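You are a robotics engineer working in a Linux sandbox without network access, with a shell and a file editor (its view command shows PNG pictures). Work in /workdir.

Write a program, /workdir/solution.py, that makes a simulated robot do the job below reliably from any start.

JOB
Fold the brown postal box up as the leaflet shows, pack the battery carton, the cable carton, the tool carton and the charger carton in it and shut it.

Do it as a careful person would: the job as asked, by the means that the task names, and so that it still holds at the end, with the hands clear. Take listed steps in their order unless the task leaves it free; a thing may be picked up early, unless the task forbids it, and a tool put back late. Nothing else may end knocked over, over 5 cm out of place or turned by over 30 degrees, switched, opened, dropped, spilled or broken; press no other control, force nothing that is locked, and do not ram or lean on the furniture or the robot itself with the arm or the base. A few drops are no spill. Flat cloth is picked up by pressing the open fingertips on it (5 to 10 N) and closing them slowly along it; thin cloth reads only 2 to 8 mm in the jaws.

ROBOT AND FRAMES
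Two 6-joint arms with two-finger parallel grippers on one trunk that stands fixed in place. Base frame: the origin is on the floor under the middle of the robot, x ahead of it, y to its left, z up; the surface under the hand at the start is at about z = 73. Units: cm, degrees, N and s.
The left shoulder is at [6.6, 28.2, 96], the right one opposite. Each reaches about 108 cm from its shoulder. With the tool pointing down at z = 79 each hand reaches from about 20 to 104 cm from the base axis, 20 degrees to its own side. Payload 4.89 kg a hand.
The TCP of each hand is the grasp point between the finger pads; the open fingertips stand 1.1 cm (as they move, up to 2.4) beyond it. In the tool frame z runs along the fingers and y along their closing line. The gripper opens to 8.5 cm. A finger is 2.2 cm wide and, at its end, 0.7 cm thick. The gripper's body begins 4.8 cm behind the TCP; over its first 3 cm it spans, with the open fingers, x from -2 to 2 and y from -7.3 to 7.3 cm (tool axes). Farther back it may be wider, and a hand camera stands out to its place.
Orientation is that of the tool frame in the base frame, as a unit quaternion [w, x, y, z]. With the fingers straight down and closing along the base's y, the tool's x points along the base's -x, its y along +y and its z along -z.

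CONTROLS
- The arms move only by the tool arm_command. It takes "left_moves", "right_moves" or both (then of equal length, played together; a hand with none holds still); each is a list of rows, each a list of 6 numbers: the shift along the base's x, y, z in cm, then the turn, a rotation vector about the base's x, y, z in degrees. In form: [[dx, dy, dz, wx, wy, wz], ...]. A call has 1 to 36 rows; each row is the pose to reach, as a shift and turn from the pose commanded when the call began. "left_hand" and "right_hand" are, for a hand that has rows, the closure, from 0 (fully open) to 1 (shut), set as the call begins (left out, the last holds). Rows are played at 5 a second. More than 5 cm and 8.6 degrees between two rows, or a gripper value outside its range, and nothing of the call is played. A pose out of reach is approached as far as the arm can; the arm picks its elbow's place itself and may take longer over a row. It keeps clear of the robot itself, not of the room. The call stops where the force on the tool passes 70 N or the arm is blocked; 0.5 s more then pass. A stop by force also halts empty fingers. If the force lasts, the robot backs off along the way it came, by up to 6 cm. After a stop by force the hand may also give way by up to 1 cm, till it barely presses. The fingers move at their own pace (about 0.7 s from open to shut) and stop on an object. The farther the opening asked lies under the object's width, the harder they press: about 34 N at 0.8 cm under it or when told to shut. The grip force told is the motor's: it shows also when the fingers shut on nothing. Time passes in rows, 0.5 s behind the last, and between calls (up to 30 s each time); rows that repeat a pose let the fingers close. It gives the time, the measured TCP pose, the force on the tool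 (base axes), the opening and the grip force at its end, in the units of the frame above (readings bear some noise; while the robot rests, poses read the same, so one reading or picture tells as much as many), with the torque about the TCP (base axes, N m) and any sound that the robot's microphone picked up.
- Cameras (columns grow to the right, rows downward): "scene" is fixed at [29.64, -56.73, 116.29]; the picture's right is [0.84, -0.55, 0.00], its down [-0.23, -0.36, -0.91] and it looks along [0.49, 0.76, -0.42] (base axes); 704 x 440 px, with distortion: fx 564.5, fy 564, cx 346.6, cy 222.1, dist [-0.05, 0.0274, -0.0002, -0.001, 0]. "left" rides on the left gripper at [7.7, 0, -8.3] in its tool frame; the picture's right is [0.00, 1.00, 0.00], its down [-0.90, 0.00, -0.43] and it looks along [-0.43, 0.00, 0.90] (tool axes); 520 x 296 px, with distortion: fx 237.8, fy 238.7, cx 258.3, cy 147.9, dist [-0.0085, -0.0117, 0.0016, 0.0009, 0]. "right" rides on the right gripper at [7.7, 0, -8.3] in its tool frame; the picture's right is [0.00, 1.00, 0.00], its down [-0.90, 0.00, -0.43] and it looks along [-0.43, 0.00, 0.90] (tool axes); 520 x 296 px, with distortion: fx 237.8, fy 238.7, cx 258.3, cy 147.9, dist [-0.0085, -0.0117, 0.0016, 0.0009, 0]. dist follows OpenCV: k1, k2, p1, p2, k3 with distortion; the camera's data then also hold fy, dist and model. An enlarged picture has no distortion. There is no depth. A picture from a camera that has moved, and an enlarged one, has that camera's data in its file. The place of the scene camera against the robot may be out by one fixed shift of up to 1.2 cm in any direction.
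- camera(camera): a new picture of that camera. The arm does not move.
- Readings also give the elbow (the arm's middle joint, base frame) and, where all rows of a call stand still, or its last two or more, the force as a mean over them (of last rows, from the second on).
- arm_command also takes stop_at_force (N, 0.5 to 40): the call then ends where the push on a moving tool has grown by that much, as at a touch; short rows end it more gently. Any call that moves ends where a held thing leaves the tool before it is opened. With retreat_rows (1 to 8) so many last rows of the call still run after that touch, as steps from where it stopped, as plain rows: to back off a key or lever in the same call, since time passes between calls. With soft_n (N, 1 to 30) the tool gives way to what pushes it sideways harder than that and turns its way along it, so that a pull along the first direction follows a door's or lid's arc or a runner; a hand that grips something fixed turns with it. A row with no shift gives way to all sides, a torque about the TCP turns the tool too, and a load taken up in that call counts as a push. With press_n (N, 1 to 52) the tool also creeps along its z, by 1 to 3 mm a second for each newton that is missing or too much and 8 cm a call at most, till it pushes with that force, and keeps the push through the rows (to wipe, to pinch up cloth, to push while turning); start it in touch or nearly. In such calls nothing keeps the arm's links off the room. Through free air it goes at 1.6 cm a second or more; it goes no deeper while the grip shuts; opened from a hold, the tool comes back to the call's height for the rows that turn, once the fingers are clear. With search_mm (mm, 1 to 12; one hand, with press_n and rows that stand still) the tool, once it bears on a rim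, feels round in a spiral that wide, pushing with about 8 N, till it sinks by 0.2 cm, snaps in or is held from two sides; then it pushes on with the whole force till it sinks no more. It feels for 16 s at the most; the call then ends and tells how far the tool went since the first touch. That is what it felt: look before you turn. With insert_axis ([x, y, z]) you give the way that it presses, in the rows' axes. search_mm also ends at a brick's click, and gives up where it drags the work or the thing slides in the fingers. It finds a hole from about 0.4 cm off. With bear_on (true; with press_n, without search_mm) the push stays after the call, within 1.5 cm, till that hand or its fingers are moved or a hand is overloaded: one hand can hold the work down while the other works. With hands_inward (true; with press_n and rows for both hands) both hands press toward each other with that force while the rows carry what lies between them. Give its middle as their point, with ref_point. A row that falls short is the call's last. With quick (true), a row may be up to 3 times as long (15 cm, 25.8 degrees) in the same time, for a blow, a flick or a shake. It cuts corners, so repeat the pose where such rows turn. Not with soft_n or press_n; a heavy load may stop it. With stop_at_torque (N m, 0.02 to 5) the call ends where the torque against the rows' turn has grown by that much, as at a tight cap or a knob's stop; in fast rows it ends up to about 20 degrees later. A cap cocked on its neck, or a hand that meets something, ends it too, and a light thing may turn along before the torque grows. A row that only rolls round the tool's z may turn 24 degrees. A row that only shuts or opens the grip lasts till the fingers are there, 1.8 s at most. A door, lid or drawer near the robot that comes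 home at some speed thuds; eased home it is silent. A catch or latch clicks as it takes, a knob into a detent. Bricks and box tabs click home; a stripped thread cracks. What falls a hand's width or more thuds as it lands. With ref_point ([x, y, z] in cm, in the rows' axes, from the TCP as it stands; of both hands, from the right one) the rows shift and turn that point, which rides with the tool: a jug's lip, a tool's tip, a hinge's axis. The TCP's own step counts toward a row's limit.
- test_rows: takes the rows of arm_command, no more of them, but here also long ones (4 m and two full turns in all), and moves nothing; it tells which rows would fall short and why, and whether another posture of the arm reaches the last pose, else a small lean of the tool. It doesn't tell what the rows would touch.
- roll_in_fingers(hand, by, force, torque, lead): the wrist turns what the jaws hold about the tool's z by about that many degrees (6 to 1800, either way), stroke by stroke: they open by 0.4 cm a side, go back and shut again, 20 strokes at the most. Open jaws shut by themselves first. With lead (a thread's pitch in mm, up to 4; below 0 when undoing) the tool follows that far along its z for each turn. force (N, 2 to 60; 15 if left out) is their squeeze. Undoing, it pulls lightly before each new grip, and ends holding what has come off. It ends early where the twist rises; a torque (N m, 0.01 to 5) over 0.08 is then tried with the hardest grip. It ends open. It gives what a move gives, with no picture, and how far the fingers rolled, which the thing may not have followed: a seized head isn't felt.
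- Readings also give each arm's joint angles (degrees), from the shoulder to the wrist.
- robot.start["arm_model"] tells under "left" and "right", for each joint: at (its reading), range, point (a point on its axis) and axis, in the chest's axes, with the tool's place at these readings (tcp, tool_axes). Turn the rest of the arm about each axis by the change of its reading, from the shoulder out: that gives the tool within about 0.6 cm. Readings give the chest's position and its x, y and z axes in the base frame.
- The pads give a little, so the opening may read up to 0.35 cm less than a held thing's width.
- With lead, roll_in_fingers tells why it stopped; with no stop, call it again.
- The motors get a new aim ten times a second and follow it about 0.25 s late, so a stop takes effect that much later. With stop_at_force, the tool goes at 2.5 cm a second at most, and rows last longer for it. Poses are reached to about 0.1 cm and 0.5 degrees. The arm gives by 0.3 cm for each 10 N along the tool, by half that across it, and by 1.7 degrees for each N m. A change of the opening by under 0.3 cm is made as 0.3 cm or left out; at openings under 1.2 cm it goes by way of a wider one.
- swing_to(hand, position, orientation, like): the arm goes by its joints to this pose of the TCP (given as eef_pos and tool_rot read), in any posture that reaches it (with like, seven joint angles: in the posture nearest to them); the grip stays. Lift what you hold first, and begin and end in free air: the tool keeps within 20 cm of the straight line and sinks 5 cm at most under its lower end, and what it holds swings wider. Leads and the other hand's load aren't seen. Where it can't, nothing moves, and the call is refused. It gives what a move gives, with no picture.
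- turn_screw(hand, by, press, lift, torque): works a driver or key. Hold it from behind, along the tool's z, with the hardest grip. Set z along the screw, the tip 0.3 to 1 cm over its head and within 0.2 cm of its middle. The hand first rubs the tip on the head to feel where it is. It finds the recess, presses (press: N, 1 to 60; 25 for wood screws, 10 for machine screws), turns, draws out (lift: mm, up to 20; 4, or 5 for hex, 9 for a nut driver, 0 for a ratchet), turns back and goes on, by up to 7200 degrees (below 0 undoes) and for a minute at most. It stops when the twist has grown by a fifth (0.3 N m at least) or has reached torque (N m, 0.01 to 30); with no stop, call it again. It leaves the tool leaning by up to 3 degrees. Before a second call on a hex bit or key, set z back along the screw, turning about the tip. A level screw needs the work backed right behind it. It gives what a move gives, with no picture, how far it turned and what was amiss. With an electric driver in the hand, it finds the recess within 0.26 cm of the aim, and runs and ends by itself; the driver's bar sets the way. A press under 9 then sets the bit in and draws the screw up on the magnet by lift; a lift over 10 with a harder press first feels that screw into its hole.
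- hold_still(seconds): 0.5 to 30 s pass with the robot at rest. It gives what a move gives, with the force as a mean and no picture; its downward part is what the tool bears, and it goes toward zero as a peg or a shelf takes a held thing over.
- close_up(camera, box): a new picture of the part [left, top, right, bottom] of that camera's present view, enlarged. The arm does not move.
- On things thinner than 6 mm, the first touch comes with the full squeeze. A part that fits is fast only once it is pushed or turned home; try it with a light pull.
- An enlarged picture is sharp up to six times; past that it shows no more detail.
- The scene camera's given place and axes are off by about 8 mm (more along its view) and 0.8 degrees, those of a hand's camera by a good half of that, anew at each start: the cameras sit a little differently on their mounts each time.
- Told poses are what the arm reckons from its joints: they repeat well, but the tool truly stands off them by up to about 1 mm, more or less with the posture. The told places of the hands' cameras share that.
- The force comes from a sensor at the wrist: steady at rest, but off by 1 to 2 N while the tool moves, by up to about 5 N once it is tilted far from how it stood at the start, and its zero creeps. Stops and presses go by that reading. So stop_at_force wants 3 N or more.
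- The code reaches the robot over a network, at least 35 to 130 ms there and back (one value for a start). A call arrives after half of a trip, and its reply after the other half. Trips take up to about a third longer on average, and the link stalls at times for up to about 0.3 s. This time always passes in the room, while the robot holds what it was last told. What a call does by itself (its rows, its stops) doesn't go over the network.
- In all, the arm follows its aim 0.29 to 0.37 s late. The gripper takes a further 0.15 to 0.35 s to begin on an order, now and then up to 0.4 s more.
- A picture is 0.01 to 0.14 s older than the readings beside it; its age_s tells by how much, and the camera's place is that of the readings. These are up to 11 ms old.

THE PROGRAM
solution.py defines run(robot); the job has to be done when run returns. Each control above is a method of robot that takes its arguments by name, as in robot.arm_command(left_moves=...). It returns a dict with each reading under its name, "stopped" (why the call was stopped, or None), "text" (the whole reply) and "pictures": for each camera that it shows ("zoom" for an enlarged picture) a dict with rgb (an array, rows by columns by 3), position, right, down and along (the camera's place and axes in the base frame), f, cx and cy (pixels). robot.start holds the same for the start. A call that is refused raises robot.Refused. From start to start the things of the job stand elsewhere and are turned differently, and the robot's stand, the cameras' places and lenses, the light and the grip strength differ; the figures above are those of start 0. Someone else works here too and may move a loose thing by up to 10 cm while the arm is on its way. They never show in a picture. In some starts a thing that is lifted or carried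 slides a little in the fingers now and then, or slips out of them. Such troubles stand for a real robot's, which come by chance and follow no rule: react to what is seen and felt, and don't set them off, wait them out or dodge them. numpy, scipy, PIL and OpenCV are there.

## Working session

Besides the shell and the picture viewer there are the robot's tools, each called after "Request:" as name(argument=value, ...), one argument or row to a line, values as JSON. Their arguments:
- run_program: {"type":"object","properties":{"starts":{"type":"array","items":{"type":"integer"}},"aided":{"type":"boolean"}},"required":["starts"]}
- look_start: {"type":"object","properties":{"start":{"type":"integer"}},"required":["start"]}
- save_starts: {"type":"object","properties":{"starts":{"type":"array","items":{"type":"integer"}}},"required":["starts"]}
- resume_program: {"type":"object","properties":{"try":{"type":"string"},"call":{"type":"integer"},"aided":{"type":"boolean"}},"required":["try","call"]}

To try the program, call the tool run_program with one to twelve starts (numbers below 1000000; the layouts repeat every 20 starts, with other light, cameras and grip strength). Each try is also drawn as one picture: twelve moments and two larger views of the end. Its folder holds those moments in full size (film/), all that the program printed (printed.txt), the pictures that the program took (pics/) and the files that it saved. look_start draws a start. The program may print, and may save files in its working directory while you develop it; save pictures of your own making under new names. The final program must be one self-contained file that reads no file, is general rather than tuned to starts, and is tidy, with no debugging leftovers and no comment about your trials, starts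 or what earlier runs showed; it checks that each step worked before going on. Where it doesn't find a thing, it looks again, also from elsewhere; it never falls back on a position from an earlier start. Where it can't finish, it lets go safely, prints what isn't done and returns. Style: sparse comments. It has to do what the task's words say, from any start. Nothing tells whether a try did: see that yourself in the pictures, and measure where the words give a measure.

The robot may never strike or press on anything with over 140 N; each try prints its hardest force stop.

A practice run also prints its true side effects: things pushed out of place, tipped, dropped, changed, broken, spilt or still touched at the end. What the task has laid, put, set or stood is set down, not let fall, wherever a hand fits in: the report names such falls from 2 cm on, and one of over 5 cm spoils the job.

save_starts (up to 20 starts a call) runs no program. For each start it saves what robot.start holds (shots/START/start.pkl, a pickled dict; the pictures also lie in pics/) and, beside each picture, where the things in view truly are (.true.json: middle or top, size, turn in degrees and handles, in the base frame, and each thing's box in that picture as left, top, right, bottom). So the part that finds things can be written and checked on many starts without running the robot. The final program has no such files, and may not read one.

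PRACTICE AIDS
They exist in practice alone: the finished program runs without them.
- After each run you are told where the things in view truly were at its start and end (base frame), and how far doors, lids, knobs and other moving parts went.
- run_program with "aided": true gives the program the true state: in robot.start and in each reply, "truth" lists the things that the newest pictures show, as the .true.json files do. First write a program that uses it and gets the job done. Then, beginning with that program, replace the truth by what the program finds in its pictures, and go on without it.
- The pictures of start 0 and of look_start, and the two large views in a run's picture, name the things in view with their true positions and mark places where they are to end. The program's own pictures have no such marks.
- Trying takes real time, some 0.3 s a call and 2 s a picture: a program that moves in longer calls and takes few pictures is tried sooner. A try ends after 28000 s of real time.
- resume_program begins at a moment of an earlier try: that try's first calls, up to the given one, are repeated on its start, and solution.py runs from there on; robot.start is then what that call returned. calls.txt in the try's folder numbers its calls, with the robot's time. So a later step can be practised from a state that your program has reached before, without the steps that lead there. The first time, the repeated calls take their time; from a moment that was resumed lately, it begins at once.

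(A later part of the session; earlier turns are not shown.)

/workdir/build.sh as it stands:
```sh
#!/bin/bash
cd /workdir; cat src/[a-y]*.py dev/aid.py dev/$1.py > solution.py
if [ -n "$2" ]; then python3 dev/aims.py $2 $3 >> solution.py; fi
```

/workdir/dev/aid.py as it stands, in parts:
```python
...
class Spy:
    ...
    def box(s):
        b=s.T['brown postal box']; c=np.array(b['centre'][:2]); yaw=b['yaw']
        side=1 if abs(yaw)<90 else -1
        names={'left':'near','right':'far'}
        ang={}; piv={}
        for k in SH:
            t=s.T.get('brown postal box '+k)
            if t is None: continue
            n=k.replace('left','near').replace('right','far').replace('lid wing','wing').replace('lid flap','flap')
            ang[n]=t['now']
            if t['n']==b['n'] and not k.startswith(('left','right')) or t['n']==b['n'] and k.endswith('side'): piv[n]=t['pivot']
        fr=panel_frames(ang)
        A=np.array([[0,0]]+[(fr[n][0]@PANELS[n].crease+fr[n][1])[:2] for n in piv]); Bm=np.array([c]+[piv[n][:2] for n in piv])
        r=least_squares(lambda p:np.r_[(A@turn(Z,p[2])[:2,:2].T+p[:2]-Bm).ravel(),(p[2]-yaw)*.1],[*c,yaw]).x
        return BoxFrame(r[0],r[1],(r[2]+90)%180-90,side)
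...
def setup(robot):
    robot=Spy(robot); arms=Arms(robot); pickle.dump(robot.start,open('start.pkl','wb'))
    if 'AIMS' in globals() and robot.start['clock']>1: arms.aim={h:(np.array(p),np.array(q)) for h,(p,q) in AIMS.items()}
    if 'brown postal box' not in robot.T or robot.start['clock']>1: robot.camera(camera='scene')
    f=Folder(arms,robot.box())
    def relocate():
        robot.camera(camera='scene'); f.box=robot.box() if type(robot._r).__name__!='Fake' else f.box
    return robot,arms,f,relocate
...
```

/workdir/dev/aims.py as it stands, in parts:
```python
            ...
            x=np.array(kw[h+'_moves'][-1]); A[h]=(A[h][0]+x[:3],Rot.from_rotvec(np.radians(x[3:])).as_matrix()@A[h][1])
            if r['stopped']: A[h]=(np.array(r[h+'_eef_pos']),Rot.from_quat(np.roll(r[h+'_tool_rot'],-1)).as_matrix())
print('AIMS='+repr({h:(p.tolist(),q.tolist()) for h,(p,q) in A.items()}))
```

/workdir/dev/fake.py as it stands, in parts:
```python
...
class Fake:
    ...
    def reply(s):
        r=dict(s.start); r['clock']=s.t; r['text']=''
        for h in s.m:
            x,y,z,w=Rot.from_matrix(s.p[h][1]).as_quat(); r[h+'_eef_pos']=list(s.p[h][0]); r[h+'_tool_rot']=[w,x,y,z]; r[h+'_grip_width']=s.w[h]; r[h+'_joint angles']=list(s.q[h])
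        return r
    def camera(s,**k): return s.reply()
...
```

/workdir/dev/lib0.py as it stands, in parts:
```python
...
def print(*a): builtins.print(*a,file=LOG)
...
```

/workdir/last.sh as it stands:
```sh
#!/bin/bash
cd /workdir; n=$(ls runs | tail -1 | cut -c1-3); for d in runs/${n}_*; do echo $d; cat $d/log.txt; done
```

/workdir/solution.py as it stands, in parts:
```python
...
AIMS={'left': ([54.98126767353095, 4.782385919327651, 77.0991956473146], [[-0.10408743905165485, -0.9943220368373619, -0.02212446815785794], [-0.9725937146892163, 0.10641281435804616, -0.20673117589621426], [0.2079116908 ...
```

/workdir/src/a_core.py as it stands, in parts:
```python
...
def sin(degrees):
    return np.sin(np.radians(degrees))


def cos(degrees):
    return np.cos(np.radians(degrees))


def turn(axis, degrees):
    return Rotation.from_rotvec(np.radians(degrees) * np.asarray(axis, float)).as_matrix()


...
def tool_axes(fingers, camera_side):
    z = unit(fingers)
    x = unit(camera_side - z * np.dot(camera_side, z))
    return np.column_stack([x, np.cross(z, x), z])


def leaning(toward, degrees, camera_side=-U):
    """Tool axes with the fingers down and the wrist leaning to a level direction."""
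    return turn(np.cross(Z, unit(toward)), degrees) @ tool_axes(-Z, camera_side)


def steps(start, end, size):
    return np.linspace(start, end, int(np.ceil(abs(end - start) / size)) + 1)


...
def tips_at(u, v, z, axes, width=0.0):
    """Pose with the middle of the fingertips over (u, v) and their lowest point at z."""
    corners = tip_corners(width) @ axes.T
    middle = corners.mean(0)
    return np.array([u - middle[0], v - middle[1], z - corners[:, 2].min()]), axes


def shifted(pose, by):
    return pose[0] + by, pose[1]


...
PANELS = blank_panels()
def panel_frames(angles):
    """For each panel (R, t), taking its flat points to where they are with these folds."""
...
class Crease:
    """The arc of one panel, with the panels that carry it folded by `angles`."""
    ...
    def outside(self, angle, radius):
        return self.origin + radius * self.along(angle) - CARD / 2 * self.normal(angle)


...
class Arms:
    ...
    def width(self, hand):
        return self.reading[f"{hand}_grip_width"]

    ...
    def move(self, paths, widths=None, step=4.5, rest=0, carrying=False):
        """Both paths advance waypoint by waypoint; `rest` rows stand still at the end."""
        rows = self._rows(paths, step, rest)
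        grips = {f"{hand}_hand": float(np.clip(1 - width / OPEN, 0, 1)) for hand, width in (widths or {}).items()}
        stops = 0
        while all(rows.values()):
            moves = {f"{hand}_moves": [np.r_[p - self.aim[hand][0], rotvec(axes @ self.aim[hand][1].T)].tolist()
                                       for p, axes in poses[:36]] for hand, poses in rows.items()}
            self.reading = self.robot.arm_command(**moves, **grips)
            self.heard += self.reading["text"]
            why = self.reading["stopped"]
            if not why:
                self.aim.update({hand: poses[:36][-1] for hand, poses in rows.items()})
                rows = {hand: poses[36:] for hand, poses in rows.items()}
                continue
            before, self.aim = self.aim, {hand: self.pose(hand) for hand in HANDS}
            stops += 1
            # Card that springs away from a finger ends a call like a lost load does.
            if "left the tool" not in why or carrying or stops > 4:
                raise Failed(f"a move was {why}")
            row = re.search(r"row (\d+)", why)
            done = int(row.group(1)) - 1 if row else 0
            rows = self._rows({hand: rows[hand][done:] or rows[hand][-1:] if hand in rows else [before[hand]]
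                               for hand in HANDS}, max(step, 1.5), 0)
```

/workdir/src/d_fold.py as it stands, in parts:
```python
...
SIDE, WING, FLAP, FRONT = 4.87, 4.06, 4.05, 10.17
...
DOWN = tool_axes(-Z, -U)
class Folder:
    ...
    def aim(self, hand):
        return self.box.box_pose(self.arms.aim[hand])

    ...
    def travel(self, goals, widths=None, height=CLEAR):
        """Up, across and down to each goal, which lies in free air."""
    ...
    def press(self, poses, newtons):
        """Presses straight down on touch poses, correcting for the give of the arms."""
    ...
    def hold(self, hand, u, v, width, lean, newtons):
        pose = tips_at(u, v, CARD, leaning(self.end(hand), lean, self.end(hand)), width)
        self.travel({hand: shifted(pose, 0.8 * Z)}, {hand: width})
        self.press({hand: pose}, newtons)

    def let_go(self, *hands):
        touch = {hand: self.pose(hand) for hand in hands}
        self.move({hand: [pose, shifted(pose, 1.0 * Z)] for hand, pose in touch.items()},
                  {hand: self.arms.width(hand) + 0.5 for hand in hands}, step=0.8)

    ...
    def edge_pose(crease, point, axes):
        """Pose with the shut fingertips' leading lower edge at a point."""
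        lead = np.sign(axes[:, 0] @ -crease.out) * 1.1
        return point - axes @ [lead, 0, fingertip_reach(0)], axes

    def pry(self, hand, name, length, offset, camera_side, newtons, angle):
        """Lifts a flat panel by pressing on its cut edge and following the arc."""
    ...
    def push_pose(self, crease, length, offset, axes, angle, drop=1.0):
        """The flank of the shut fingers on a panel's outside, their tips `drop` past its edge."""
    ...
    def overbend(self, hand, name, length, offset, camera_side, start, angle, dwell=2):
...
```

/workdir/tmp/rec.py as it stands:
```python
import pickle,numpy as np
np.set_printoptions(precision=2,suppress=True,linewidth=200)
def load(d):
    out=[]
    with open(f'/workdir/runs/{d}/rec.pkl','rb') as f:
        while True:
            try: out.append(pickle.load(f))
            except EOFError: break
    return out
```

```bash
cd /workdir && python3 - <<'E'
import sys; sys.path.insert(0,'/workdir/tmp')
from rec import *
a=np.radians(6); R=np.array([[np.cos(a),-np.sin(a),0],[np.sin(a),np.cos(a),0],[0,0,1]]); o=np.array([51,-6.07,73])
for n,name,kw,r in load('017_start5')[22:31]:
    T={t['name']:t for t in r['truth']}; t=T['brown postal box inner wall']
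    print(n,(r['right_eef_pos']-o)@R,r['right_grip_width'],round(kw['right_hand'],2),r['right_moment'],'piv',(t['pivot']-o)@R,'h',(t['handles'][0]-o)@R,r['right_finger_force'],[T['brown postal box '+k]['now'] for k in ('front wall','wall top','inner wall')])
E
```

```text
23 [ 0.05 -6.3   6.89] 4.68 0.46 [0.23, 0.04, 0.0] piv [-0.07 -7.36  5.2 ] h [-0.06 -3.44  4.6 ] 1.5 [91.0, 74.2, 23.3]
24 [ 0.07 -6.54  5.75] 4.0 0.53 [0.11, -0.08, -0.01] piv [-0.07 -7.36  5.  ] h [-0.   -3.85  3.1 ] 0.3 [90.6, 97.0, 20.4]
25 [ 0.03 -6.69  5.19] 3.24 0.61 [0.05, 0.05, -0.04] piv [-0.08 -7.46  4.9 ] h [-0.07 -4.45  2.3 ] 3.6 [90.5, 98.3, 32.9]
26 [ 0.02 -7.02  4.79] 2.6 0.71 [0.12, 0.02, 0.0] piv [-0.08 -7.46  5.  ] h [-0.05 -5.25  1.6 ] 3.1 [90.5, 97.6, 48.6]
27 [ 0.01 -7.06  4.72] 2.52 0.71 [0.07, 0.06, 0.0] piv [-0.08 -7.46  4.9 ] h [-0.06 -5.35  1.5 ] 2.3 [90.4, 98.0, 49.5]
28 [ 0.03 -7.38  4.53] 2.04 0.8 [0.13, -0.04, -0.03] piv [-0.09 -7.56  5.  ] h [-0.03 -6.06  1.2 ] 13.6 [89.1, 97.0, 61.5]
29 [ 0.03 -7.45  4.53] 1.96 0.88 [0.37, 0.04, -0.01] piv [ 0.01 -7.57  5.  ] h [-0.04 -6.16  1.3 ] 27.2 [88.8, 94.1, 66.1]
30 [ 0.03 -7.46  4.53] 1.96 0.96 [0.5, -0.35, -0.12] piv [ 0.01 -7.57  5.  ] h [-0.04 -6.16  1.3 ] 25.9 [88.8, 93.7, 66.7]
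31 [ 0.01 -7.75  4.24] 3.08 0.65 [0.08, 0.02, -0.01] piv [ 0.01 -7.57  5.  ] h [-0.02 -5.96  1.3 ] 0.6 [88.7, 96.2, 61.5]
```

```bash
cd /workdir && cat > dev/t6.py <<'E'
def main(robot):
    robot,arms,f,relocate=setup(robot); h=f.front
    def st(t): f.log(t+' ff=%.0f'%arms.reading[h+'_finger_force'])
    f.move({h:[tips_at(0,-7.0,.7,DOWN,2.6)]},step=.5); st('low')
    f.move({h:[tips_at(0,-7.4,.7,DOWN,2)]},{h:0},step=.15); st('pinch')
    for i in range(4):
        w=arms.width(h); v=-8.31+w/2-.2
        f.move({h:[tips_at(0,v,.9,leaning(-V,10),w)]},step=.3); st('rock')
        f.move({h:[tips_at(0,v,.7,DOWN,w)]},step=.3); st('back')
        if arms.width(h)<1.1: break
    f.move({h:[tips_at(0,-7.8,1.2,DOWN,3)]},{h:3},rest=3); st('open')
    f.travel({f.front:tips_at(0,-8,11,tool_axes(-Z,-U))}); robot.camera(camera=f.front); robot.camera(camera=f.rear); f.log('end')
E
./build.sh t6 017_start5 84
```

```text
(no output)
```

Request:
resume_program(
  try="017_start5",
  call=84,
  aided=true,
)

```text
start 5: the program ran to its end; ended at 237 s after 9 calls; force stops 0; side effects: kit box is still touched; picture: runs/018_start5/film.png
truly, at the start (base frame, cm): brown postal box middle [52.5, -5.9, 73.1], turned 14.0 degrees; battery carton middle [46.2, 33.7, 73.8], turned -73.0 degrees; brown postal box inside top [52.4, -5.8, 73.3], turned 14.0 degrees; cable carton middle [61.8, 33.8, 74.0], turned -98.0 degrees; tool carton middle [44.3, -39.8, 73.9], turned 53.0 degrees; charger carton middle [66.3, -28.3, 74.2], turned -122.0 degrees; brown postal box inner wall middle [56.3, -21.6, 73.1], turned to 0.0 degrees (shut 90.0, open 0.0); brown postal box wall top middle [55.7, -19.0, 73.1], turned to -0.0 degrees (shut 90.0, open 0.0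); brown postal box front wall middle [55.0, -16.2, 73.1], turned to -0.0 degrees (shut 90.0, open 0.0); brown postal box right lid wing middle [57.2, 16.9, 73.1], turned to 0.0 degrees (shut 90.0, open 0.0); brown postal box right front ear middle [65.8, -13.7, 73.1], turned to -0.0 degrees (shut 90.0, open 0.0); brown postal box left front ear middle [44.3, -19.0, 73.1], turned to -0.0 degrees (shut 90.0, open 0.0); brown postal box lid flap middle [45.2, 23.6, 73.1], turned to 0.0 degrees (shut 90.0, open 0.0); brown postal box right back ear middle [60.7, 7.0, 73.1], turned to 0.0 degrees (shut 90.0, open 0.0); brown postal box lid middle [47.5, 14.2, 73.1], turned to 0.0 degrees (shut 90.0, open 0.0); postal box leaflet middle [78.4, 1.0, 86.3], turned -90.0 degrees
truly, at the end (base frame, cm): brown postal box middle [51.0, -6.1, 73.1], turned 6.0 degrees; battery carton middle [46.2, 33.7, 73.8], turned -73.0 degrees; brown postal box inside top [51.0, -5.9, 73.3], turned 6.0 degrees; cable carton middle [61.8, 33.8, 74.0], turned -98.0 degrees; tool carton middle [44.3, -39.8, 73.9], turned 53.0 degrees; charger carton middle [66.3, -28.3, 74.2], turned -122.0 degrees; brown postal box left back ear middle [44.3, 1.1, 75.7], turned to 90.3 degrees (shut 90.0, open 0.0); brown postal box right back ear middle [56.1, 2.4, 75.7], turned to 89.1 degrees (shut 90.0, open 0.0); brown postal box wall top middle [51.8, -13.9, 78.1], turned to 77.2 degrees (shut 90.0, open 0.0); brown postal box back wall middle [49.9, 4.5, 73.1], turned to 0.3 degrees (shut 90.0, open 0.0); brown postal box left side middle [42.3, -7.0, 75.6], turned to 88.6 degrees (shut 90.0, open 0.0); brown postal box right side middle [59.6, -5.2, 75.6], turned to 88.6 degrees (shut 90.0, open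 0.0); brown postal box inner wall middle [51.7, -13.5, 75.8], turned to 101.7 degrees (shut 90.0, open 0.0); brown postal box front wall middle [51.8, -14.2, 75.6], turned to 89.6 degrees (shut 90.0, open 0.0); brown postal box left front ear middle [46.0, -14.5, 75.7], turned to 89.6 degrees (shut 90.0, open 0.0); brown postal box right front ear middle [57.5, -13.3, 75.7], turned to 89.6 degrees (shut 90.0, open 0.0)
truly, parts that move: brown postal box inner wall turns from 90 (shut) to 0 (open) degrees: 0 at the start, 0 to 110.5 on the way, 101.7 at the end; brown postal box wall top turns from 90 (shut) to 0 (open) degrees: -0 at the start, -0 to 98.3 on the way, 77.2 at the end; brown postal box front wall turns from 90 (shut) to 0 (open) degrees: -0 at the start, -0.1 to 93.6 on the way, 89.6 at the end; brown postal box right lid wing turns from 90 (shut) to 0 (open) degrees: 0 at the start, 0 to 0 on the way, 0 at the end; brown postal box right front ear turns from 90 (shut) to 0 (open) degrees: -0 at the start, -0 to 109.2 on the way, 89.6 at the end; brown postal box left front ear turns from 90 (shut) to 0 (open) degrees: -0 at the start, -0 to 110.9 on the way, 89.6 at the end; brown postal box lid flap turns from 90 (shut) to 0 (open) degrees: 0 at the start, 0 to 0 on the way, 0 at the end; brown postal box right back ear turns from 90 (shut) to 0 (open) degrees: 0 at the start, 0 to 89.2 on the way, 89.1 at the end
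```

```bash
cd /workdir; ./last.sh | tail -14
```

```text
runs/018_start5
#2 t=227 low ff=4: [51.0 -6.1 6] Ls=90 Rs=90 LFe=90 RFe=90 LBe=90 RBe=89 F=90 T=98 I=59 L(-1 4 38|3.7) R(-1 1 8|2.6)
#3 t=229 pinch ff=22: [51.0 -6.1 6] F=89 T=89 I=74 L(-1 4 39|3.7) R(-1 3 9|2.2)
#4 t=231 rock ff=29: [51.0 -6.1 6] T=72 I=102 L(-1 4 39|3.7) R(5 0 -6|1.4)
#5 t=233 back ff=24: [51.0 -6.1 6] Ls=88 Rs=88 F=90 T=70 I=110 L(-1 4 38|3.7) R(2 -11 6|0.9)
#6 t=234 open ff=0: [51.0 -6.1 6] T=76 I=103 L(-1 4 38|3.7) R(0 -0 0|3.0)
#9 t=236 end: [51.0 -6.1 6] Ls=89 Rs=89 T=77 I=102 L(-1 4 38|3.7) R(0 -0 -0|3.0)
```

```bash
cd /workdir
python3 - <<'E'
import cv2,glob,numpy as np
fs=sorted(glob.glob('/workdir/runs/018_start5/pics/*.png'))[-2:]; print(fs)
cv2.imwrite('/workdir/tmp/a.png',np.hstack([cv2.resize(cv2.imread(f),None,fx=1.5,fy=1.5) for f in fs]))
E
cat > dev/t7.py <<'E'
def main(robot):
    robot,arms,f,relocate=setup(robot); h=f.front
    p=tips_at(0,-7.3,5.3,DOWN)
    f.travel({h:shifted(p,.7*Z)},{h:0}); f.press({h:p},20); f.log('seat'); f.move({h:[f.aim(h)]},rest=20); f.log('seat'); f.let_go(h); f.log('free')
    f.let_go(f.rear); f.travel({f.rear:tips_at(0,12,9,leaning(V,30,V))})
    f.hold(f.rear,0,25,3.5,35,45); f.log('hold')
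    for n in ('near wing','far wing'):
        ok=f.pry(h,n,WING,24*V,-U,19,55); f.log(f'rest {ok}')
        f.overbend(h,n,WING,19*V,-U,21,163,25); f.log('rest')
    f.let_go(f.rear); f.travel({f.rear:tips_at(0,35,6,tool_axes(-Z,V))})
    f.hold(h,0,21,3.5,20,45); relocate(); f.log('hold')
    ok=f.pry(f.rear,'flap',FLAP,0*U,V,20,55); f.log(f'rest {ok}')
    f.overbend(f.rear,'flap',FLAP,0*U,V,21,165,25); f.log('rest')
    f.let_go(h); f.hold(h,0,0,3.5,25,25); relocate(); f.log('hold')
E
./build.sh t7 018_start5 93; python3 dev/fake.py 10
```

```text
['/workdir/runs/018_start5/pics/123_right.png', '/workdir/runs/018_start5/pics/124_left.png']
call 19 t=47 hands 0.4 arms 11.1 leaflet 2.3 right j3 right j1 right reach
call 20 t=49 hands 1.5 arms 11.2 leaflet 2.0 right j3 right reach
call 21 t=50 hands 1.5 arms 11.1 leaflet 2.5 right j3 right j1 right reach
call 22 t=51 hands 1.4 arms 11.1 leaflet 2.5 right j3 right reach
call 23 t=52 hands 1.4 arms 11.1 leaflet 2.6 right reach
call 24 t=55 hands 0.9 arms 11.1 leaflet 2.6 right j3 right j1 right reach
call 25 t=57 hands 0.9 arms 11.4 leaflet 2.6 right j3 right j1 right reach
call 26 t=65 hands 3.5 arms 14.1 leaflet 0.5 right j3 right j1 right reach
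call 27 t=67 hands 3.9 arms 15.4 leaflet 7.1 right j3 right reach
call 28 t=70 hands 3.9 arms 15.4 leaflet 3.6 right j3 right j1 right reach
call 29 t=71 hands 6.1 arms 17.5 leaflet 3.6 right j3 right j1 right reach
call 30 t=74 hands 5.7 arms 12.7 leaflet 3.6 right j3 right j1 right reach
call 31 t=78 hands 5.1 arms 9.8 leaflet 5.7 right j3 right reach
call 40 t=98 hands 1.3 arms 11.5 leaflet 13.1
call 41 t=101 hands 1.3 arms 11.5 leaflet 13.1
call 42 t=103 hands 1.3 arms 11.5 leaflet 13.1
calls 45 time 107.90000000000002
```

View /workdir/tmp/a.png

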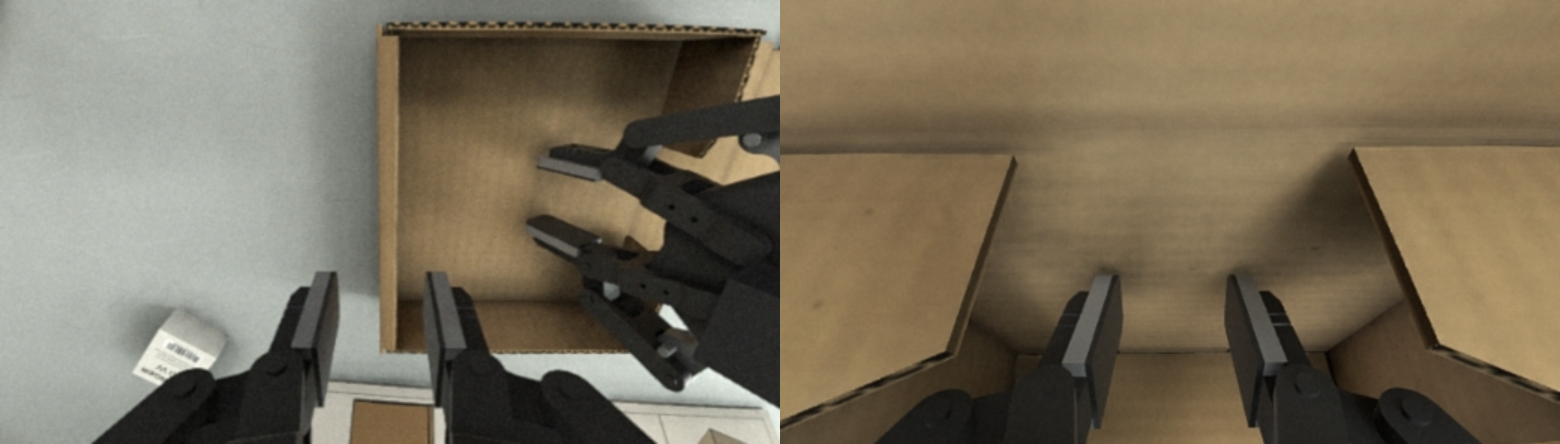

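Request:
resume_program(
  try="018_start5",
  call=93,
  aided=true,
)

```text
start 5: the program ran to its end; ended at 353 s after 47 calls; force stops 0; side effects: kit box is still touched; picture: runs/019_start5/film.png
truly, at the start (base frame, cm): brown postal box middle [52.5, -5.9, 73.1], turned 14.0 degrees; battery carton middle [46.2, 33.7, 73.8], turned -73.0 degrees; brown postal box inside top [52.4, -5.8, 73.3], turned 14.0 degrees; cable carton middle [61.8, 33.8, 74.0], turned -98.0 degrees; tool carton middle [44.3, -39.8, 73.9], turned 53.0 degrees; charger carton middle [66.3, -28.3, 74.2], turned -122.0 degrees; brown postal box inner wall middle [56.3, -21.6, 73.1], turned to 0.0 degrees (shut 90.0, open 0.0); brown postal box wall top middle [55.7, -19.0, 73.1], turned to -0.0 degrees (shut 90.0, open 0.0); brown postal box front wall middle [55.0, -16.2, 73.1], turned to -0.0 degrees (shut 90.0, open 0.0); brown postal box right lid wing middle [57.2, 16.9, 73.1], turned to 0.0 degrees (shut 90.0, open 0.0); brown postal box right front ear middle [65.8, -13.7, 73.1], turned to -0.0 degrees (shut 90.0, open 0.0); brown postal box left front ear middle [44.3, -19.0, 73.1], turned to -0.0 degrees (shut 90.0, open 0.0); brown postal box lid flap middle [45.2, 23.6, 73.1], turned to 0.0 degrees (shut 90.0, open 0.0); brown postal box right back ear middle [60.7, 7.0, 73.1], turned to 0.0 degrees (shut 90.0, open 0.0); brown postal box lid middle [47.5, 14.2, 73.1], turned to 0.0 degrees (shut 90.0, open 0.0); postal box leaflet middle [78.4, 1.0, 86.3], turned -90.0 degrees
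truly, at the end (base frame, cm): brown postal box middle [51.0, -6.0, 73.1], turned 6.0 degrees; battery carton middle [46.2, 33.7, 73.8], turned -73.0 degrees; brown postal box inside top [51.0, -5.9, 73.3], turned 6.0 degrees; cable carton middle [61.8, 33.8, 74.0], turned -98.0 degrees; tool carton middle [44.3, -39.8, 73.9], turned 53.0 degrees; charger carton middle [66.3, -28.3, 74.2], turned -122.0 degrees; brown postal box lid flap middle [47.9, 24.2, 73.2], turned to 0.4 degrees (shut 90.0, open 0.0); brown postal box inner wall middle [51.7, -13.5, 75.7], turned to 91.0 degrees (shut 90.0, open 0.0); brown postal box front wall middle [51.8, -14.2, 75.6], turned to 89.4 degrees (shut 90.0, open 0.0); brown postal box wall top middle [51.8, -13.8, 78.1], turned to 88.2 degrees (shut 90.0, open 0.0); brown postal box left side middle [42.3, -6.9, 75.6], turned to 89.1 degrees (shut 90.0, open 0.0); brown postal box left front ear middle [46.0, -14.4, 75.6], turned to 89.6 degrees (shut 90.0, open 0.0); brown postal box right side middle [59.6, -5.2, 75.6], turned to 89.1 degrees (shut 90.0, open 0.0); brown postal box right front ear middle [57.5, -13.3, 75.6], turned to 89.6 degrees (shut 90.0, open 0.0); brown postal box left back ear middle [44.3, 1.1, 75.6], turned to 90.2 degrees (shut 90.0, open 0.0); brown postal box right back ear middle [56.1, 2.4, 75.6], turned to 89.0 degrees (shut 90.0, open 0.0)
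truly, parts that move: brown postal box inner wall turns from 90 (shut) to 0 (open) degrees: 0 at the start, 0 to 110.5 on the way, 91 at the end; brown postal box wall top turns from 90 (shut) to 0 (open) degrees: -0 at the start, -0 to 98 on the way, 88.2 at the end; brown postal box front wall turns from 90 (shut) to 0 (open) degrees: -0 at the start, -0 to 90.4 on the way, 89.4 at the end; brown postal box right lid wing turns from 90 (shut) to 0 (open) degrees: 0 at the start, 0 to 159.5 on the way, 93.6 at the end; brown postal box right front ear turns from 90 (shut) to 0 (open) degrees: -0 at the start, -0 to 90.4 on the way, 89.6 at the end; brown postal box left front ear turns from 90 (shut) to 0 (open) degrees: -0 at the start, -0 to 90.4 on the way, 89.6 at the end; brown postal box lid flap turns from 90 (shut) to 0 (open) degrees: 0 at the start, 0 to 0.5 on the way, 0.4 at the end; brown postal box right back ear turns from 90 (shut) to 0 (open) degrees: 0 at the start, 0 to 89.1 on the way, 89 at the end
```

```bash
cd /workdir; ./last.sh
```

```text
runs/019_start5
#4 t=242 seat: [51.0 -6.1 6] Ls=89 Rs=89 LFe=90 RFe=90 LBe=90 RBe=89 F=90 T=86 I=94 L(-0 4 38|3.7) R(0 -1 19|0.0) #3 heard: click, click
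#5 t=247 seat: [51.0 -6.1 6] T=88 I=91 L(-1 3 38|3.7) R(-0 -0 19|0.0)
#6 t=249 free: [51.0 -6.1 6] F=89 L(-1 4 39|3.7) R(0 0 -0|0.6)
#11 t=259 hold: [51.0 -6.1 6]  L(2 -0 48|3.8) R(0 0 0|0.6)
#13 t=265 edge: [51.0 -6.1 6]  L(8 -0 45|3.8) R(-14 -2 5|0.0)
#14 t=266 edge: [51.0 -6.1 6]  L(8 -0 44|3.8) R(-20 -4 6|0.0)
#15 t=268 pried 0.69: [51.0 -6.1 6] Lw=50 L(8 -0 44|3.8) R(-12 -2 6|0.0)
#16 t=270 rest True: [51.0 -6.1 6] Lw=22 L(-3 -1 49|3.7) R(1 -0 1|0.0)
#18 t=281 bent 163 dwell 25 off [ 0.03 -0.07  0.23]: [51.0 -6.1 6] Lw=158 L(-3 -0 49|3.7) R(-1 1 4|0.0)
#19 t=283 rest: [51.0 -6.1 6] Lw=93 L(-3 -0 49|3.7) R(1 -1 -0|0.0)
#21 t=288 edge: [51.0 -6.1 6] Rw=1 L(-8 2 50|3.8) R(14 2 1|0.0)
#22 t=289 edge: [51.0 -6.1 6] Rw=2 L(-9 2 51|3.8) R(20 5 1|0.0)
#23 t=292 pried 0.73: [51.0 -6.1 6] Rw=49 L(-8 1 50|3.7) R(9 -0 3|0.0)
#24 t=294 rest True: [51.0 -6.1 6] Rw=22 L(-2 0 48|3.7) R(-0 -0 0|0.0)
#26 t=305 bent 163 dwell 25 off [ 0.09 -0.1   0.18]: [51.0 -6.1 6] Rw=160 L(-2 0 48|3.7) R(1 0 4|0.0)
#27 t=307 rest: [51.0 -6.1 6] Rw=94 L(-2 1 48|3.7) R(0 -0 0|0.0)
#33 t=320 hold: [51.0 -6.0 6]  L(1 -0 0|4.0) R(-0 -3 44|3.8)
#35 t=325 edge: [51.0 -6.0 6]  L(-0 -0 1|0.0) R(1 -13 44|3.8)
#36 t=326 edge: [51.0 -6.0 6]  L(0 0 -0|0.0) R(1 -13 44|3.8)
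#37 t=328 edge: [51.0 -6.0 6]  L(-0 0 0|0.0) R(1 -12 44|3.8)
#39 t=332 pried 2.70: [51.0 -6.0 6]  L(-0 -0 0|0.0) R(1 -12 43|3.8)
#40 t=334 rest False: [51.0 -6.0 6]  L(-0 -0 -0|0.0) R(2 -1 43|3.8)
#42 t=344 bent 165 dwell 25 off [ 0.25 -0.    1.52]: [51.0 -6.0 6]  L(-0 1 1|0.0) R(2 -1 44|3.8)
#43 t=346 rest: [51.0 -6.0 6]  L(1 1 1|0.0) R(2 -1 44|3.8)
#47 t=352 hold: [51.0 -6.0 6]  L(0 1 0|0.0) R(0 0 23|3.6)
```

```bash
cd /workdir && python3 - <<'E'
import sys,re; sys.path.insert(0,'/workdir/tmp')
from rec import *
A=eval(re.search(r'^AIMS=(\{.*\})$',open('runs/019_start5/solution.py').read(),re.M).group(1)); A={h:np.array(A[h][0]) for h in A}
for n,name,kw,r in load('019_start5'):
    if name!='arm_command': continue
    for h in A:
        if h+'_moves' in kw: A[h]=A[h]+kw[h+'_moves'][-1][:3]
    if n in (1,3,7,8,9,10,11,27,28,29,30,31,32,34,35,43,44,45): print(n,[k[0] for k in kw if 'moves' in k],*[r[h+'_eef_pos']-A[h] for h in A],r['left_ft_force'], r.get('heard'), [k for k in r if k.startswith(('s','h'))] if n==3 else '')
E
```

```text
3 ['r'] [ 0.47 -0.    3.14] [0.24 0.02 0.63] [-0.4, 4.0, 38.2] click, click ['stopped', 'heard']
7 ['l'] [ 0.26 -0.04  1.45] [ 0.05 -0.08 -0.03] [0.6, 1.8, 0.2] None 
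8 ['l'] [ 0.24 -0.02  1.49] [ 0.05 -0.09 -0.03] [0.4, 1.0, 0.5] None 
9 ['l'] [ 0.29 -0.01  1.48] [ 0.08 -0.04 -0.03] [0.8, 1.9, 0.5] None 
10 ['l'] [ 0.35 -0.02  1.75] [ 0.06 -0.03 -0.03] [1.4, 1.1, 9.2] None 
11 ['l'] [0.64 0.06 3.08] [ 0.04 -0.06 -0.01] [2.3, -0.2, 47.5] None 
27 ['r'] [0.48 0.01 3.06] [ 0.03 -0.08 -0.02] [-2.5, 0.7, 47.5] None 
28 ['l'] [0.27 0.04 1.49] [ 0.08 -0.04 -0.07] [0.6, 2.0, -0.4] None 
29 ['l'] [ 0.29 -0.03  1.56] [ 0.08 -0.04 -0.06] [-0.2, -0.7, 0.0] None 
30 ['r'] [ 0.29 -0.03  1.56] [ 0.05 -0.07  0.01] [0.4, -0.7, 0.4] None 
31 ['r'] [ 0.25 -0.04  1.59] [ 0.36 -0.    1.67] [0.4, -0.6, 0.6] None 
32 ['r'] [ 0.24 -0.05  1.6 ] [0.38 0.14 2.04] [0.6, -0.5, 0.1] None 
34 ['l'] [0.21 0.01 1.56] [0.37 0.14 2.04] [-0.2, -0.3, 0.8] None 
35 ['l', 'r'] [ 0.23 -0.03  1.49] [ 0.42 -0.21  2.04] [-0.2, -0.2, 0.6] None 
43 ['l'] [ 0.24 -0.02  1.49] [0.37 0.18 2.05] [0.7, 0.9, 0.8] None 
44 ['r'] [ 0.24 -0.02  1.49] [-0.01 -0.02 -0.03] [1.0, 1.1, 0.9] None 
45 ['r'] [ 0.24 -0.    1.49] [ 0.   -0.08 -0.04] [0.2, 0.8, 0.5] None 
```

```bash
cd /workdir
python3 - <<'E'
s=open('/workdir/dev/aims.py').read()
s=s.replace("            if r['stopped']: A","        if name=='arm_command' and (r['stopped'] or np.linalg.norm(r[h+'_ft_force'])<2.5 and np.linalg.norm(r[h+'_eef_pos']-A[h][0])>.3): A")
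open('/workdir/dev/aims.py','w').write(s)
s=open('/workdir/src/a_core.py').read()
s=s.replace('self.heard += self.reading["text"]','self.heard += self.reading.get("heard") or ""')
open('/workdir/src/a_core.py','w').write(s)
E
cat > dev/t8.py <<'E'
def main(robot):
    robot,arms,f,relocate=setup(robot); h=f.rear
    ok=f.pry(f.rear,'flap',FLAP,0*U,V,20,55); f.log(f'rest {ok}')
    f.overbend(f.rear,'flap',FLAP,0*U,V,21,172,35); f.log('rest')
    f.let_go(f.front); f.hold(f.front,0,-1,3.5,30,25); relocate(); f.log('hold')
    L=20.3; c=Crease('back wall')
    ok=f.pry(h,'back wall',L,0*U,V,9,42); f.log(f'rest {ok}')
    lean=leaning(V,20,V)
    arc=[f.push_pose(c,L,0*U,lean,a,2.0) for a in steps(9,92,7)]
    f.move({h:[shifted(arc[0],1.5*V)]+arc},step=2.5,rest=20); f.log('back up')
    f.move({h:arc[-1:3:-1]}); f.log('rest')
    f.move({h:arc[5:]}); f.log('up')
    c=Crease('lid',{'back wall':90})
    P=lambda a:f.push_pose(c,15.3,0*U,lean,a,2.0)
    def P(a): return f.edge_pose(Crease('back wall'),c.outside(a,13.3),lean)
    for a in (10,22,35): f.move({h:[P(a)]},step=1.5); f.log(f'lid {a}')
    f.let_go(f.front); p=f.aim(f.front); f.move({f.front:[shifted(p,-14*p[1][:,2])]}); f.log('out')
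    for a in (45,55,65,72,78,84,90):
        f.move({h:[shifted(P(a),Z*2.2*sin(max(0,a-70)))]},step=.8); f.log(f'lid {a}')
    f.move({h:[shifted(f.aim(h),-.4*Z)]},step=.8,rest=25); f.log('press')
    f.move({h:[shifted(f.aim(h),1.5*Z)]},step=.5); f.log('up')
    f.move({h:[shifted(f.aim(h),12*Z)]},step=1.5); robot.camera(camera=h); f.log('free')
E
./build.sh t8 019_start5 126; python3 dev/fake.py 11
```

```text
call 27 t=71 hands 2.9 arms 19.6 leaflet 10.9
call 34 t=80 hands 2.6 arms 16.8 leaflet 14.8
call 35 t=81 hands 2.4 arms 16.9 leaflet 14.2
call 36 t=87 hands 2.2 arms 17.1 leaflet 14.0
call 37 t=88 hands 2.4 arms 16.8 leaflet 14.2
call 38 t=91 hands 2.6 arms 16.2 leaflet 15.4
calls 38 time 90.59999999999997
```

Request:
resume_program(
  try="019_start5",
  call=126,
  aided=true,
)

```text
start 5: the program ran to its end; ended at 413 s after 39 calls; force stops 0; side effects: none; picture: runs/020_start5/film.png
truly, at the start (base frame, cm): brown postal box middle [52.5, -5.9, 73.1], turned 14.0 degrees; battery carton middle [46.2, 33.7, 73.8], turned -73.0 degrees; brown postal box inside top [52.4, -5.8, 73.3], turned 14.0 degrees; cable carton middle [61.8, 33.8, 74.0], turned -98.0 degrees; tool carton middle [44.3, -39.8, 73.9], turned 53.0 degrees; charger carton middle [66.3, -28.3, 74.2], turned -122.0 degrees; brown postal box inner wall middle [56.3, -21.6, 73.1], turned to 0.0 degrees (shut 90.0, open 0.0); brown postal box wall top middle [55.7, -19.0, 73.1], turned to -0.0 degrees (shut 90.0, open 0.0); brown postal box front wall middle [55.0, -16.2, 73.1], turned to -0.0 degrees (shut 90.0, open 0.0); brown postal box right lid wing middle [57.2, 16.9, 73.1], turned to 0.0 degrees (shut 90.0, open 0.0); brown postal box right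 front ear middle [65.8, -13.7, 73.1], turned to -0.0 degrees (shut 90.0, open 0.0); brown postal box left front ear middle [44.3, -19.0, 73.1], turned to -0.0 degrees (shut 90.0, open 0.0); brown postal box lid flap middle [45.2, 23.6, 73.1], turned to 0.0 degrees (shut 90.0, open 0.0); brown postal box right back ear middle [60.7, 7.0, 73.1], turned to 0.0 degrees (shut 90.0, open 0.0); brown postal box lid middle [47.5, 14.2, 73.1], turned to 0.0 degrees (shut 90.0, open 0.0); postal box leaflet middle [78.4, 1.0, 86.3], turned -90.0 degrees
truly, at the end (base frame, cm): brown postal box middle [51.0, -6.1, 73.1], turned 6.0 degrees; battery carton middle [46.2, 33.7, 73.8], turned -73.0 degrees; brown postal box inside top [51.0, -5.9, 73.3], turned 6.0 degrees; cable carton middle [61.8, 33.8, 74.0], turned -98.0 degrees; tool carton middle [44.3, -39.8, 73.9], turned 53.0 degrees; charger carton middle [66.3, -28.3, 74.2], turned -122.0 degrees; brown postal box wall top middle [51.8, -13.9, 78.1], turned to 88.2 degrees (shut 90.0, open 0.0); brown postal box inner wall middle [51.7, -13.5, 75.7], turned to 91.0 degrees (shut 90.0, open 0.0); brown postal box front wall middle [51.8, -14.2, 75.6], turned to 89.4 degrees (shut 90.0, open 0.0); brown postal box left side middle [42.3, -7.0, 75.6], turned to 89.1 degrees (shut 90.0, open 0.0); brown postal box right side middle [59.6, -5.2, 75.6], turned to 89.1 degrees (shut 90.0, open 0.0); brown postal box left back ear middle [44.3, 1.1, 75.6], turned to 90.2 degrees (shut 90.0, open 0.0); brown postal box right back ear middle [56.1, 2.3, 75.6], turned to 89.0 degrees (shut 90.0, open 0.0); brown postal box back wall middle [49.9, 4.5, 73.2], turned to 0.0 degrees (shut 90.0, open 0.0); postal box leaflet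 middle [78.4, 1.0, 86.3], turned -90.0 degrees; brown postal box lid middle [48.9, 14.5, 73.2], turned to -0.1 degrees (shut 90.0, open 0.0)
truly, parts that move: brown postal box inner wall turns from 90 (shut) to 0 (open) degrees: 0 at the start, 0 to 101.7 on the way, 91 at the end; brown postal box wall top turns from 90 (shut) to 0 (open) degrees: -0 at the start, -0 to 88.2 on the way, 88.2 at the end; brown postal box front wall turns from 90 (shut) to 0 (open) degrees: -0 at the start, -0 to 90.3 on the way, 89.4 at the end; brown postal box right lid wing turns from 90 (shut) to 0 (open) degrees: 0 at the start, 0 to 159.5 on the way, 93.6 at the end; brown postal box right front ear turns from 90 (shut) to 0 (open) degrees: -0 at the start, -0 to 90.4 on the way, 89.6 at the end; brown postal box left front ear turns from 90 (shut) to 0 (open) degrees: -0 at the start, -0 to 90.4 on the way, 89.6 at the end; brown postal box lid flap turns from 90 (shut) to 0 (open) degrees: 0 at the start, 0 to 41.3 on the way, 8.3 at the end; brown postal box right back ear turns from 90 (shut) to 0 (open) degrees: 0 at the start, 0 to 89.1 on the way, 89 at the end
```

```bash
cd /workdir; ./last.sh
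```

```text
runs/020_start5
#3 t=327 edge: [51.0 -6.0 6] Ls=89 Rs=89 LBe=90 RBe=89 I=91 Lw=93 Rw=94 L(-0 -0 1|0.0) R(0 -13 46|3.8)
#4 t=328 edge: [51.0 -6.0 6]  L(0 12 2|0.0) R(0 -14 46|3.8)
#5 t=329 edge: [51.0 -6.0 6]  L(-0 20 3|0.0) R(0 -14 46|3.8)
#6 t=332 pried 1.55: [51.0 -6.0 6] Fl=41 L(0 6 -0|0.0) R(1 -14 46|3.8)
#7 t=334 rest True: [51.0 -6.0 6] Fl=16 L(-0 -0 0|0.0) R(-0 -3 45|3.8)
#9 t=346 bent 172 dwell 35 off [-0.    0.05  0.08]: [51.0 -6.0 6]  L(-0 -1 4|0.0) R(2 -0 44|3.8)
#10 t=349 rest: [51.0 -6.0 6]  L(0 1 1|0.0) R(1 -1 44|3.8)
#14 t=355 hold: [51.0 -6.1 6] LFe=90 RFe=90 F=89 T=88 L(0 0 1|0.0) R(0 0 25|3.6)
#16 t=359 edge: [51.0 -6.1 6] Fl=0 L(-2 5 11|0.0) R(0 -3 23|3.6)
#17 t=360 edge: [51.0 -6.1 6]  L(-1 6 10|0.0) R(0 -4 23|3.6)
#18 t=362 edge: [51.0 -6.1 6]  L(-2 8 11|0.0) R(0 -4 23|3.6)
#19 t=370 pried 0.44: [51.0 -6.1 6]  L(-0 0 0|0.0) R(0 -3 24|3.6)
#20 t=373 rest False: [51.0 -6.1 6] Fl=8 L(-0 -0 0|0.0) R(0 -0 23|3.6)
#21 t=381 back up: [51.0 -6.1 6]  L(1 2 0|0.0) R(1 0 23|3.6)
#22 t=384 rest: [51.0 -6.1 6]  L(0 1 0|0.0) R(0 -0 23|3.6)
#23 t=386 up: [51.0 -6.1 6]  L(1 1 1|0.0) R(0 0 23|3.6)
#24 t=387 lid 10: [51.0 -6.1 6]  L(0 2 0|0.0) R(1 0 23|3.6)
#25 t=388 lid 22: [51.0 -6.1 6]  L(0 2 0|0.0) R(1 0 23|3.6)
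#26 t=390 lid 35: [51.0 -6.1 6]  L(0 2 1|0.0) R(1 1 23|3.6)
#28 t=393 out: [51.0 -6.1 6]  L(0 2 1|0.0) R(1 -1 0|4.1)
#29 t=395 lid 45: [51.0 -6.1 6]  L(0 2 0|0.0) R(1 -0 0|4.1)
#30 t=396 lid 55: [51.0 -6.1 6]  L(-0 2 0|0.0) R(1 -0 0|4.1)
#31 t=398 lid 65: [51.0 -6.1 6]  L(0 1 1|0.0) R(1 -1 0|4.1)
#32 t=399 lid 72: [51.0 -6.1 6]  L(0 2 1|0.0) R(1 -1 0|4.1)
#33 t=400 lid 78: [51.0 -6.1 6]  L(-0 1 0|0.0) R(0 -1 0|4.1)
#34 t=401 lid 84: [51.0 -6.1 6]  L(0 1 0|0.0) R(1 -1 0|4.1)
#35 t=402 lid 90: [51.0 -6.1 6]  L(0 1 1|0.0) R(1 -1 0|4.1)
#36 t=408 press: [51.0 -6.1 6]  L(-0 1 1|0.0) R(1 -1 0|4.1)
#37 t=410 up: [51.0 -6.1 6]  L(-0 1 -0|0.0) R(0 -1 0|4.1)
#39 t=412 free: [51.0 -6.1 6]  L(0 1 0|0.0) R(1 -1 0|4.1)
```

```bash
cd /workdir && python3 - <<'E'
s=open('/workdir/dev/aid.py').read()
s=s.replace("        fr=panel_frames(ang)\n","        fr=panel_frames(ang)\n        piv={n:p for n,p in piv.items() if np.linalg.norm((turn(Z,yaw)@(fr[n][0]@PANELS[n].crease+fr[n][1]))[:2]+c-p[:2])<.4}\n")
open('/workdir/dev/aid.py','w').write(s)
E
./build.sh t8 019_start5 126
```

```text
(no output)
```

Request:
resume_program(
  try="019_start5",
  call=126,
  aided=true,
)

```text
start 5: the program ran to its end; ended at 409 s after 36 calls; force stops 0; side effects: none; picture: runs/021_start5/film.png
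truly, at the start (base frame, cm): brown postal box middle [52.5, -5.9, 73.1], turned 14.0 degrees; battery carton middle [46.2, 33.7, 73.8], turned -73.0 degrees; brown postal box inside top [52.4, -5.8, 73.3], turned 14.0 degrees; cable carton middle [61.8, 33.8, 74.0], turned -98.0 degrees; tool carton middle [44.3, -39.8, 73.9], turned 53.0 degrees; charger carton middle [66.3, -28.3, 74.2], turned -122.0 degrees; brown postal box inner wall middle [56.3, -21.6, 73.1], turned to 0.0 degrees (shut 90.0, open 0.0); brown postal box wall top middle [55.7, -19.0, 73.1], turned to -0.0 degrees (shut 90.0, open 0.0); brown postal box front wall middle [55.0, -16.2, 73.1], turned to -0.0 degrees (shut 90.0, open 0.0); brown postal box right lid wing middle [57.2, 16.9, 73.1], turned to 0.0 degrees (shut 90.0, open 0.0); brown postal box right front ear middle [65.8, -13.7, 73.1], turned to -0.0 degrees (shut 90.0, open 0.0); brown postal box left front ear middle [44.3, -19.0, 73.1], turned to -0.0 degrees (shut 90.0, open 0.0); brown postal box lid flap middle [45.2, 23.6, 73.1], turned to 0.0 degrees (shut 90.0, open 0.0); brown postal box right back ear middle [60.7, 7.0, 73.1], turned to 0.0 degrees (shut 90.0, open 0.0); brown postal box lid middle [47.5, 14.2, 73.1], turned to 0.0 degrees (shut 90.0, open 0.0); postal box leaflet middle [78.4, 1.0, 86.3], turned -90.0 degrees
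truly, at the end (base frame, cm): brown postal box middle [54.0, -32.6, 73.1], turned 7.0 degrees; battery carton middle [46.2, 33.7, 73.8], turned -73.0 degrees; cable carton middle [61.8, 33.8, 74.0], turned -98.0 degrees; tool carton middle [43.7, -41.5, 73.9], turned 41.0 degrees; charger carton middle [66.3, -28.3, 74.2], turned -122.0 degrees; brown postal box lid flap middle [51.6, -12.6, 89.7], turned to 80.6 degrees (shut 90.0, open 0.0); brown postal box lid middle [52.0, -16.0, 82.3], turned to 11.2 degrees (shut 90.0, open 0.0); brown postal box left lid wing middle [44.1, -18.2, 83.7], turned to 93.0 degrees (shut 90.0, open 0.0); brown postal box right lid wing middle [60.2, -16.3, 83.7], turned to 93.5 degrees (shut 90.0, open 0.0); brown postal box back wall middle [52.8, -22.6, 74.7], turned to 40.0 degrees (shut 90.0, open 0.0); brown postal box left back ear middle [47.2, -25.5, 75.6], turned to 89.9 degrees (shut 90.0, open 0.0); brown postal box left side middle [45.3, -33.6, 75.6], turned to 89.1 degrees (shut 90.0, open 0.0); brown postal box wall top middle [54.9, -40.4, 78.1], turned to 88.2 degrees (shut 90.0, open 0.0); brown postal box inner wall middle [54.9, -40.0, 75.7], turned to 91.0 degrees (shut 90.0, open 0.0); postal box leaflet middle [78.4, 1.0, 86.3], turned -90.0 degrees; new screen middle [52.5, -54.5, 74.0], turned -90.0 degrees
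truly, parts that move: brown postal box inner wall turns from 90 (shut) to 0 (open) degrees: 0 at the start, 0 to 91 on the way, 91 at the end; brown postal box wall top turns from 90 (shut) to 0 (open) degrees: -0 at the start, -0 to 88.2 on the way, 88.2 at the end; brown postal box front wall turns from 90 (shut) to 0 (open) degrees: -0 at the start, -0 to 89.4 on the way, 89.4 at the end; brown postal box right lid wing turns from 90 (shut) to 0 (open) degrees: 0 at the start, 0 to 93.6 on the way, 93.5 at the end; brown postal box right front ear turns from 90 (shut) to 0 (open) degrees: -0 at the start, -0 to -0 on the way, -0 at the end; brown postal box left front ear turns from 90 (shut) to 0 (open) degrees: -0 at the start, -0 to -0 on the way, -0 at the end; brown postal box lid flap turns from 90 (shut) to 0 (open) degrees: 0 at the start, 0 to 165.9 on the way, 80.6 at the end; brown postal box right back ear turns from 90 (shut) to 0 (open) degrees: 0 at the start, 0 to 90.1 on the way, 88.8 at the end
```

```bash
cd /workdir; ./last.sh
```

```text
runs/021_start5
#3 t=327 edge: [51.0 -6.0 6] Ls=89 LBe=90 F=89 T=88 I=91 Lw=93 Rw=94 L(-3 18 3|0.0) R(1 -14 44|3.8)
#4 t=330 pried 0.56: [51.0 -6.0 6] Fl=53 L(-2 8 5|0.0) R(1 -14 44|3.8)
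#5 t=332 rest True: [51.0 -6.0 6] Fl=24 L(-0 -0 0|0.0) R(2 -1 44|3.8)
#7 t=344 bent 172 dwell 35 off [0.04 0.04 0.29]: [51.0 -6.1 6] Fl=166 L(0 2 7|0.0) R(2 -1 44|3.8)
#8 t=346 rest: [51.0 -6.1 6] Fl=99 L(0 1 1|0.0) R(1 -1 44|3.8)
#12 t=353 hold: [51.0 -6.1 6] RBe=89 L(-0 1 1|0.0) R(1 1 24|3.6)
#14 t=357 edge: [51.0 -6.1 6]  L(-2 6 3|0.0) R(2 -5 24|3.6)
#15 t=358 edge: [51.0 -6.1 6]  L(-4 10 4|0.0) R(2 -5 24|3.6)
#16 t=366 pried 0.36: [51.0 -6.1 6] B=4 Lid=3 L(-1 -0 -0|0.0) R(1 -6 24|3.6)
#17 t=370 rest False: [51.0 -6.1 6]  L(-0 -0 1|0.0) R(1 0 24|3.6)
#18 t=378 back up: [51.0 -6.1 6] B=79 Lid=17 L(-0 2 1|0.0) R(1 -1 24|3.6)
#19 t=380 rest: [51.0 -6.1 6] B=35 Lid=6 L(-0 1 0|0.0) R(1 -1 24|3.6)
#20 t=383 up: [51.0 -6.1 6] B=82 Lid=13 L(0 2 0|0.0) R(1 -0 24|3.6)
#21 t=384 lid 10: [51.0 -6.1 6] B=87 Lid=14 L(0 2 -0|0.0) R(1 -1 24|3.6)
#22 t=385 lid 22: [51.0 -6.1 6] RBe=90 B=90 Lid=21 L(0 2 2|0.0) R(1 -1 24|3.6)
#23 t=386 lid 35: [51.0 -6.1 6] Lid=33 Fl=97 L(-0 7 2|0.0) R(2 -4 23|3.6)
#25 t=390 out: [52.3 -19.6 6] RBe=89 B=58 Lid=15 Fl=80 L(0 2 1|0.0) R(1 -0 -0|4.1)
#26 t=392 lid 45: [52.6 -22.7 6] B=53 L(0 2 0|0.0) R(1 -0 -0|4.1)
#27 t=393 lid 55: [52.9 -27.2 6] B=44 Lid=13 L(0 2 1|0.0) R(1 -0 -0|4.1)
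#28 t=394 lid 65: [53.3 -30.7 6] B=37 Lid=12 Fl=81 L(0 2 1|0.0) R(1 0 -0|4.1)
#29 t=396 lid 72: [54.0 -32.6 7] B=34 Lid=11 L(0 2 0|0.0) R(1 -0 -0|4.1)
#30 t=397 lid 78: [54.0 -32.6 7]  L(0 2 1|0.0) R(1 -0 -0|4.1)
#31 t=398 lid 84: [54.0 -32.6 7]  L(0 1 1|0.0) R(0 -0 -0|4.1)
#32 t=399 lid 90: [54.0 -32.6 7]  L(0 1 1|0.0) R(0 0 0|4.1)
#33 t=405 press: [54.0 -32.6 7]  L(-0 1 1|0.0) R(1 0 -0|4.1)
#34 t=406 up: [54.0 -32.6 7]  L(0 1 0|0.0) R(1 -0 -0|4.1)
#36 t=409 free: [54.0 -32.6 7] B=40 L(0 1 0|0.0) R(1 0 -0|4.1)
```

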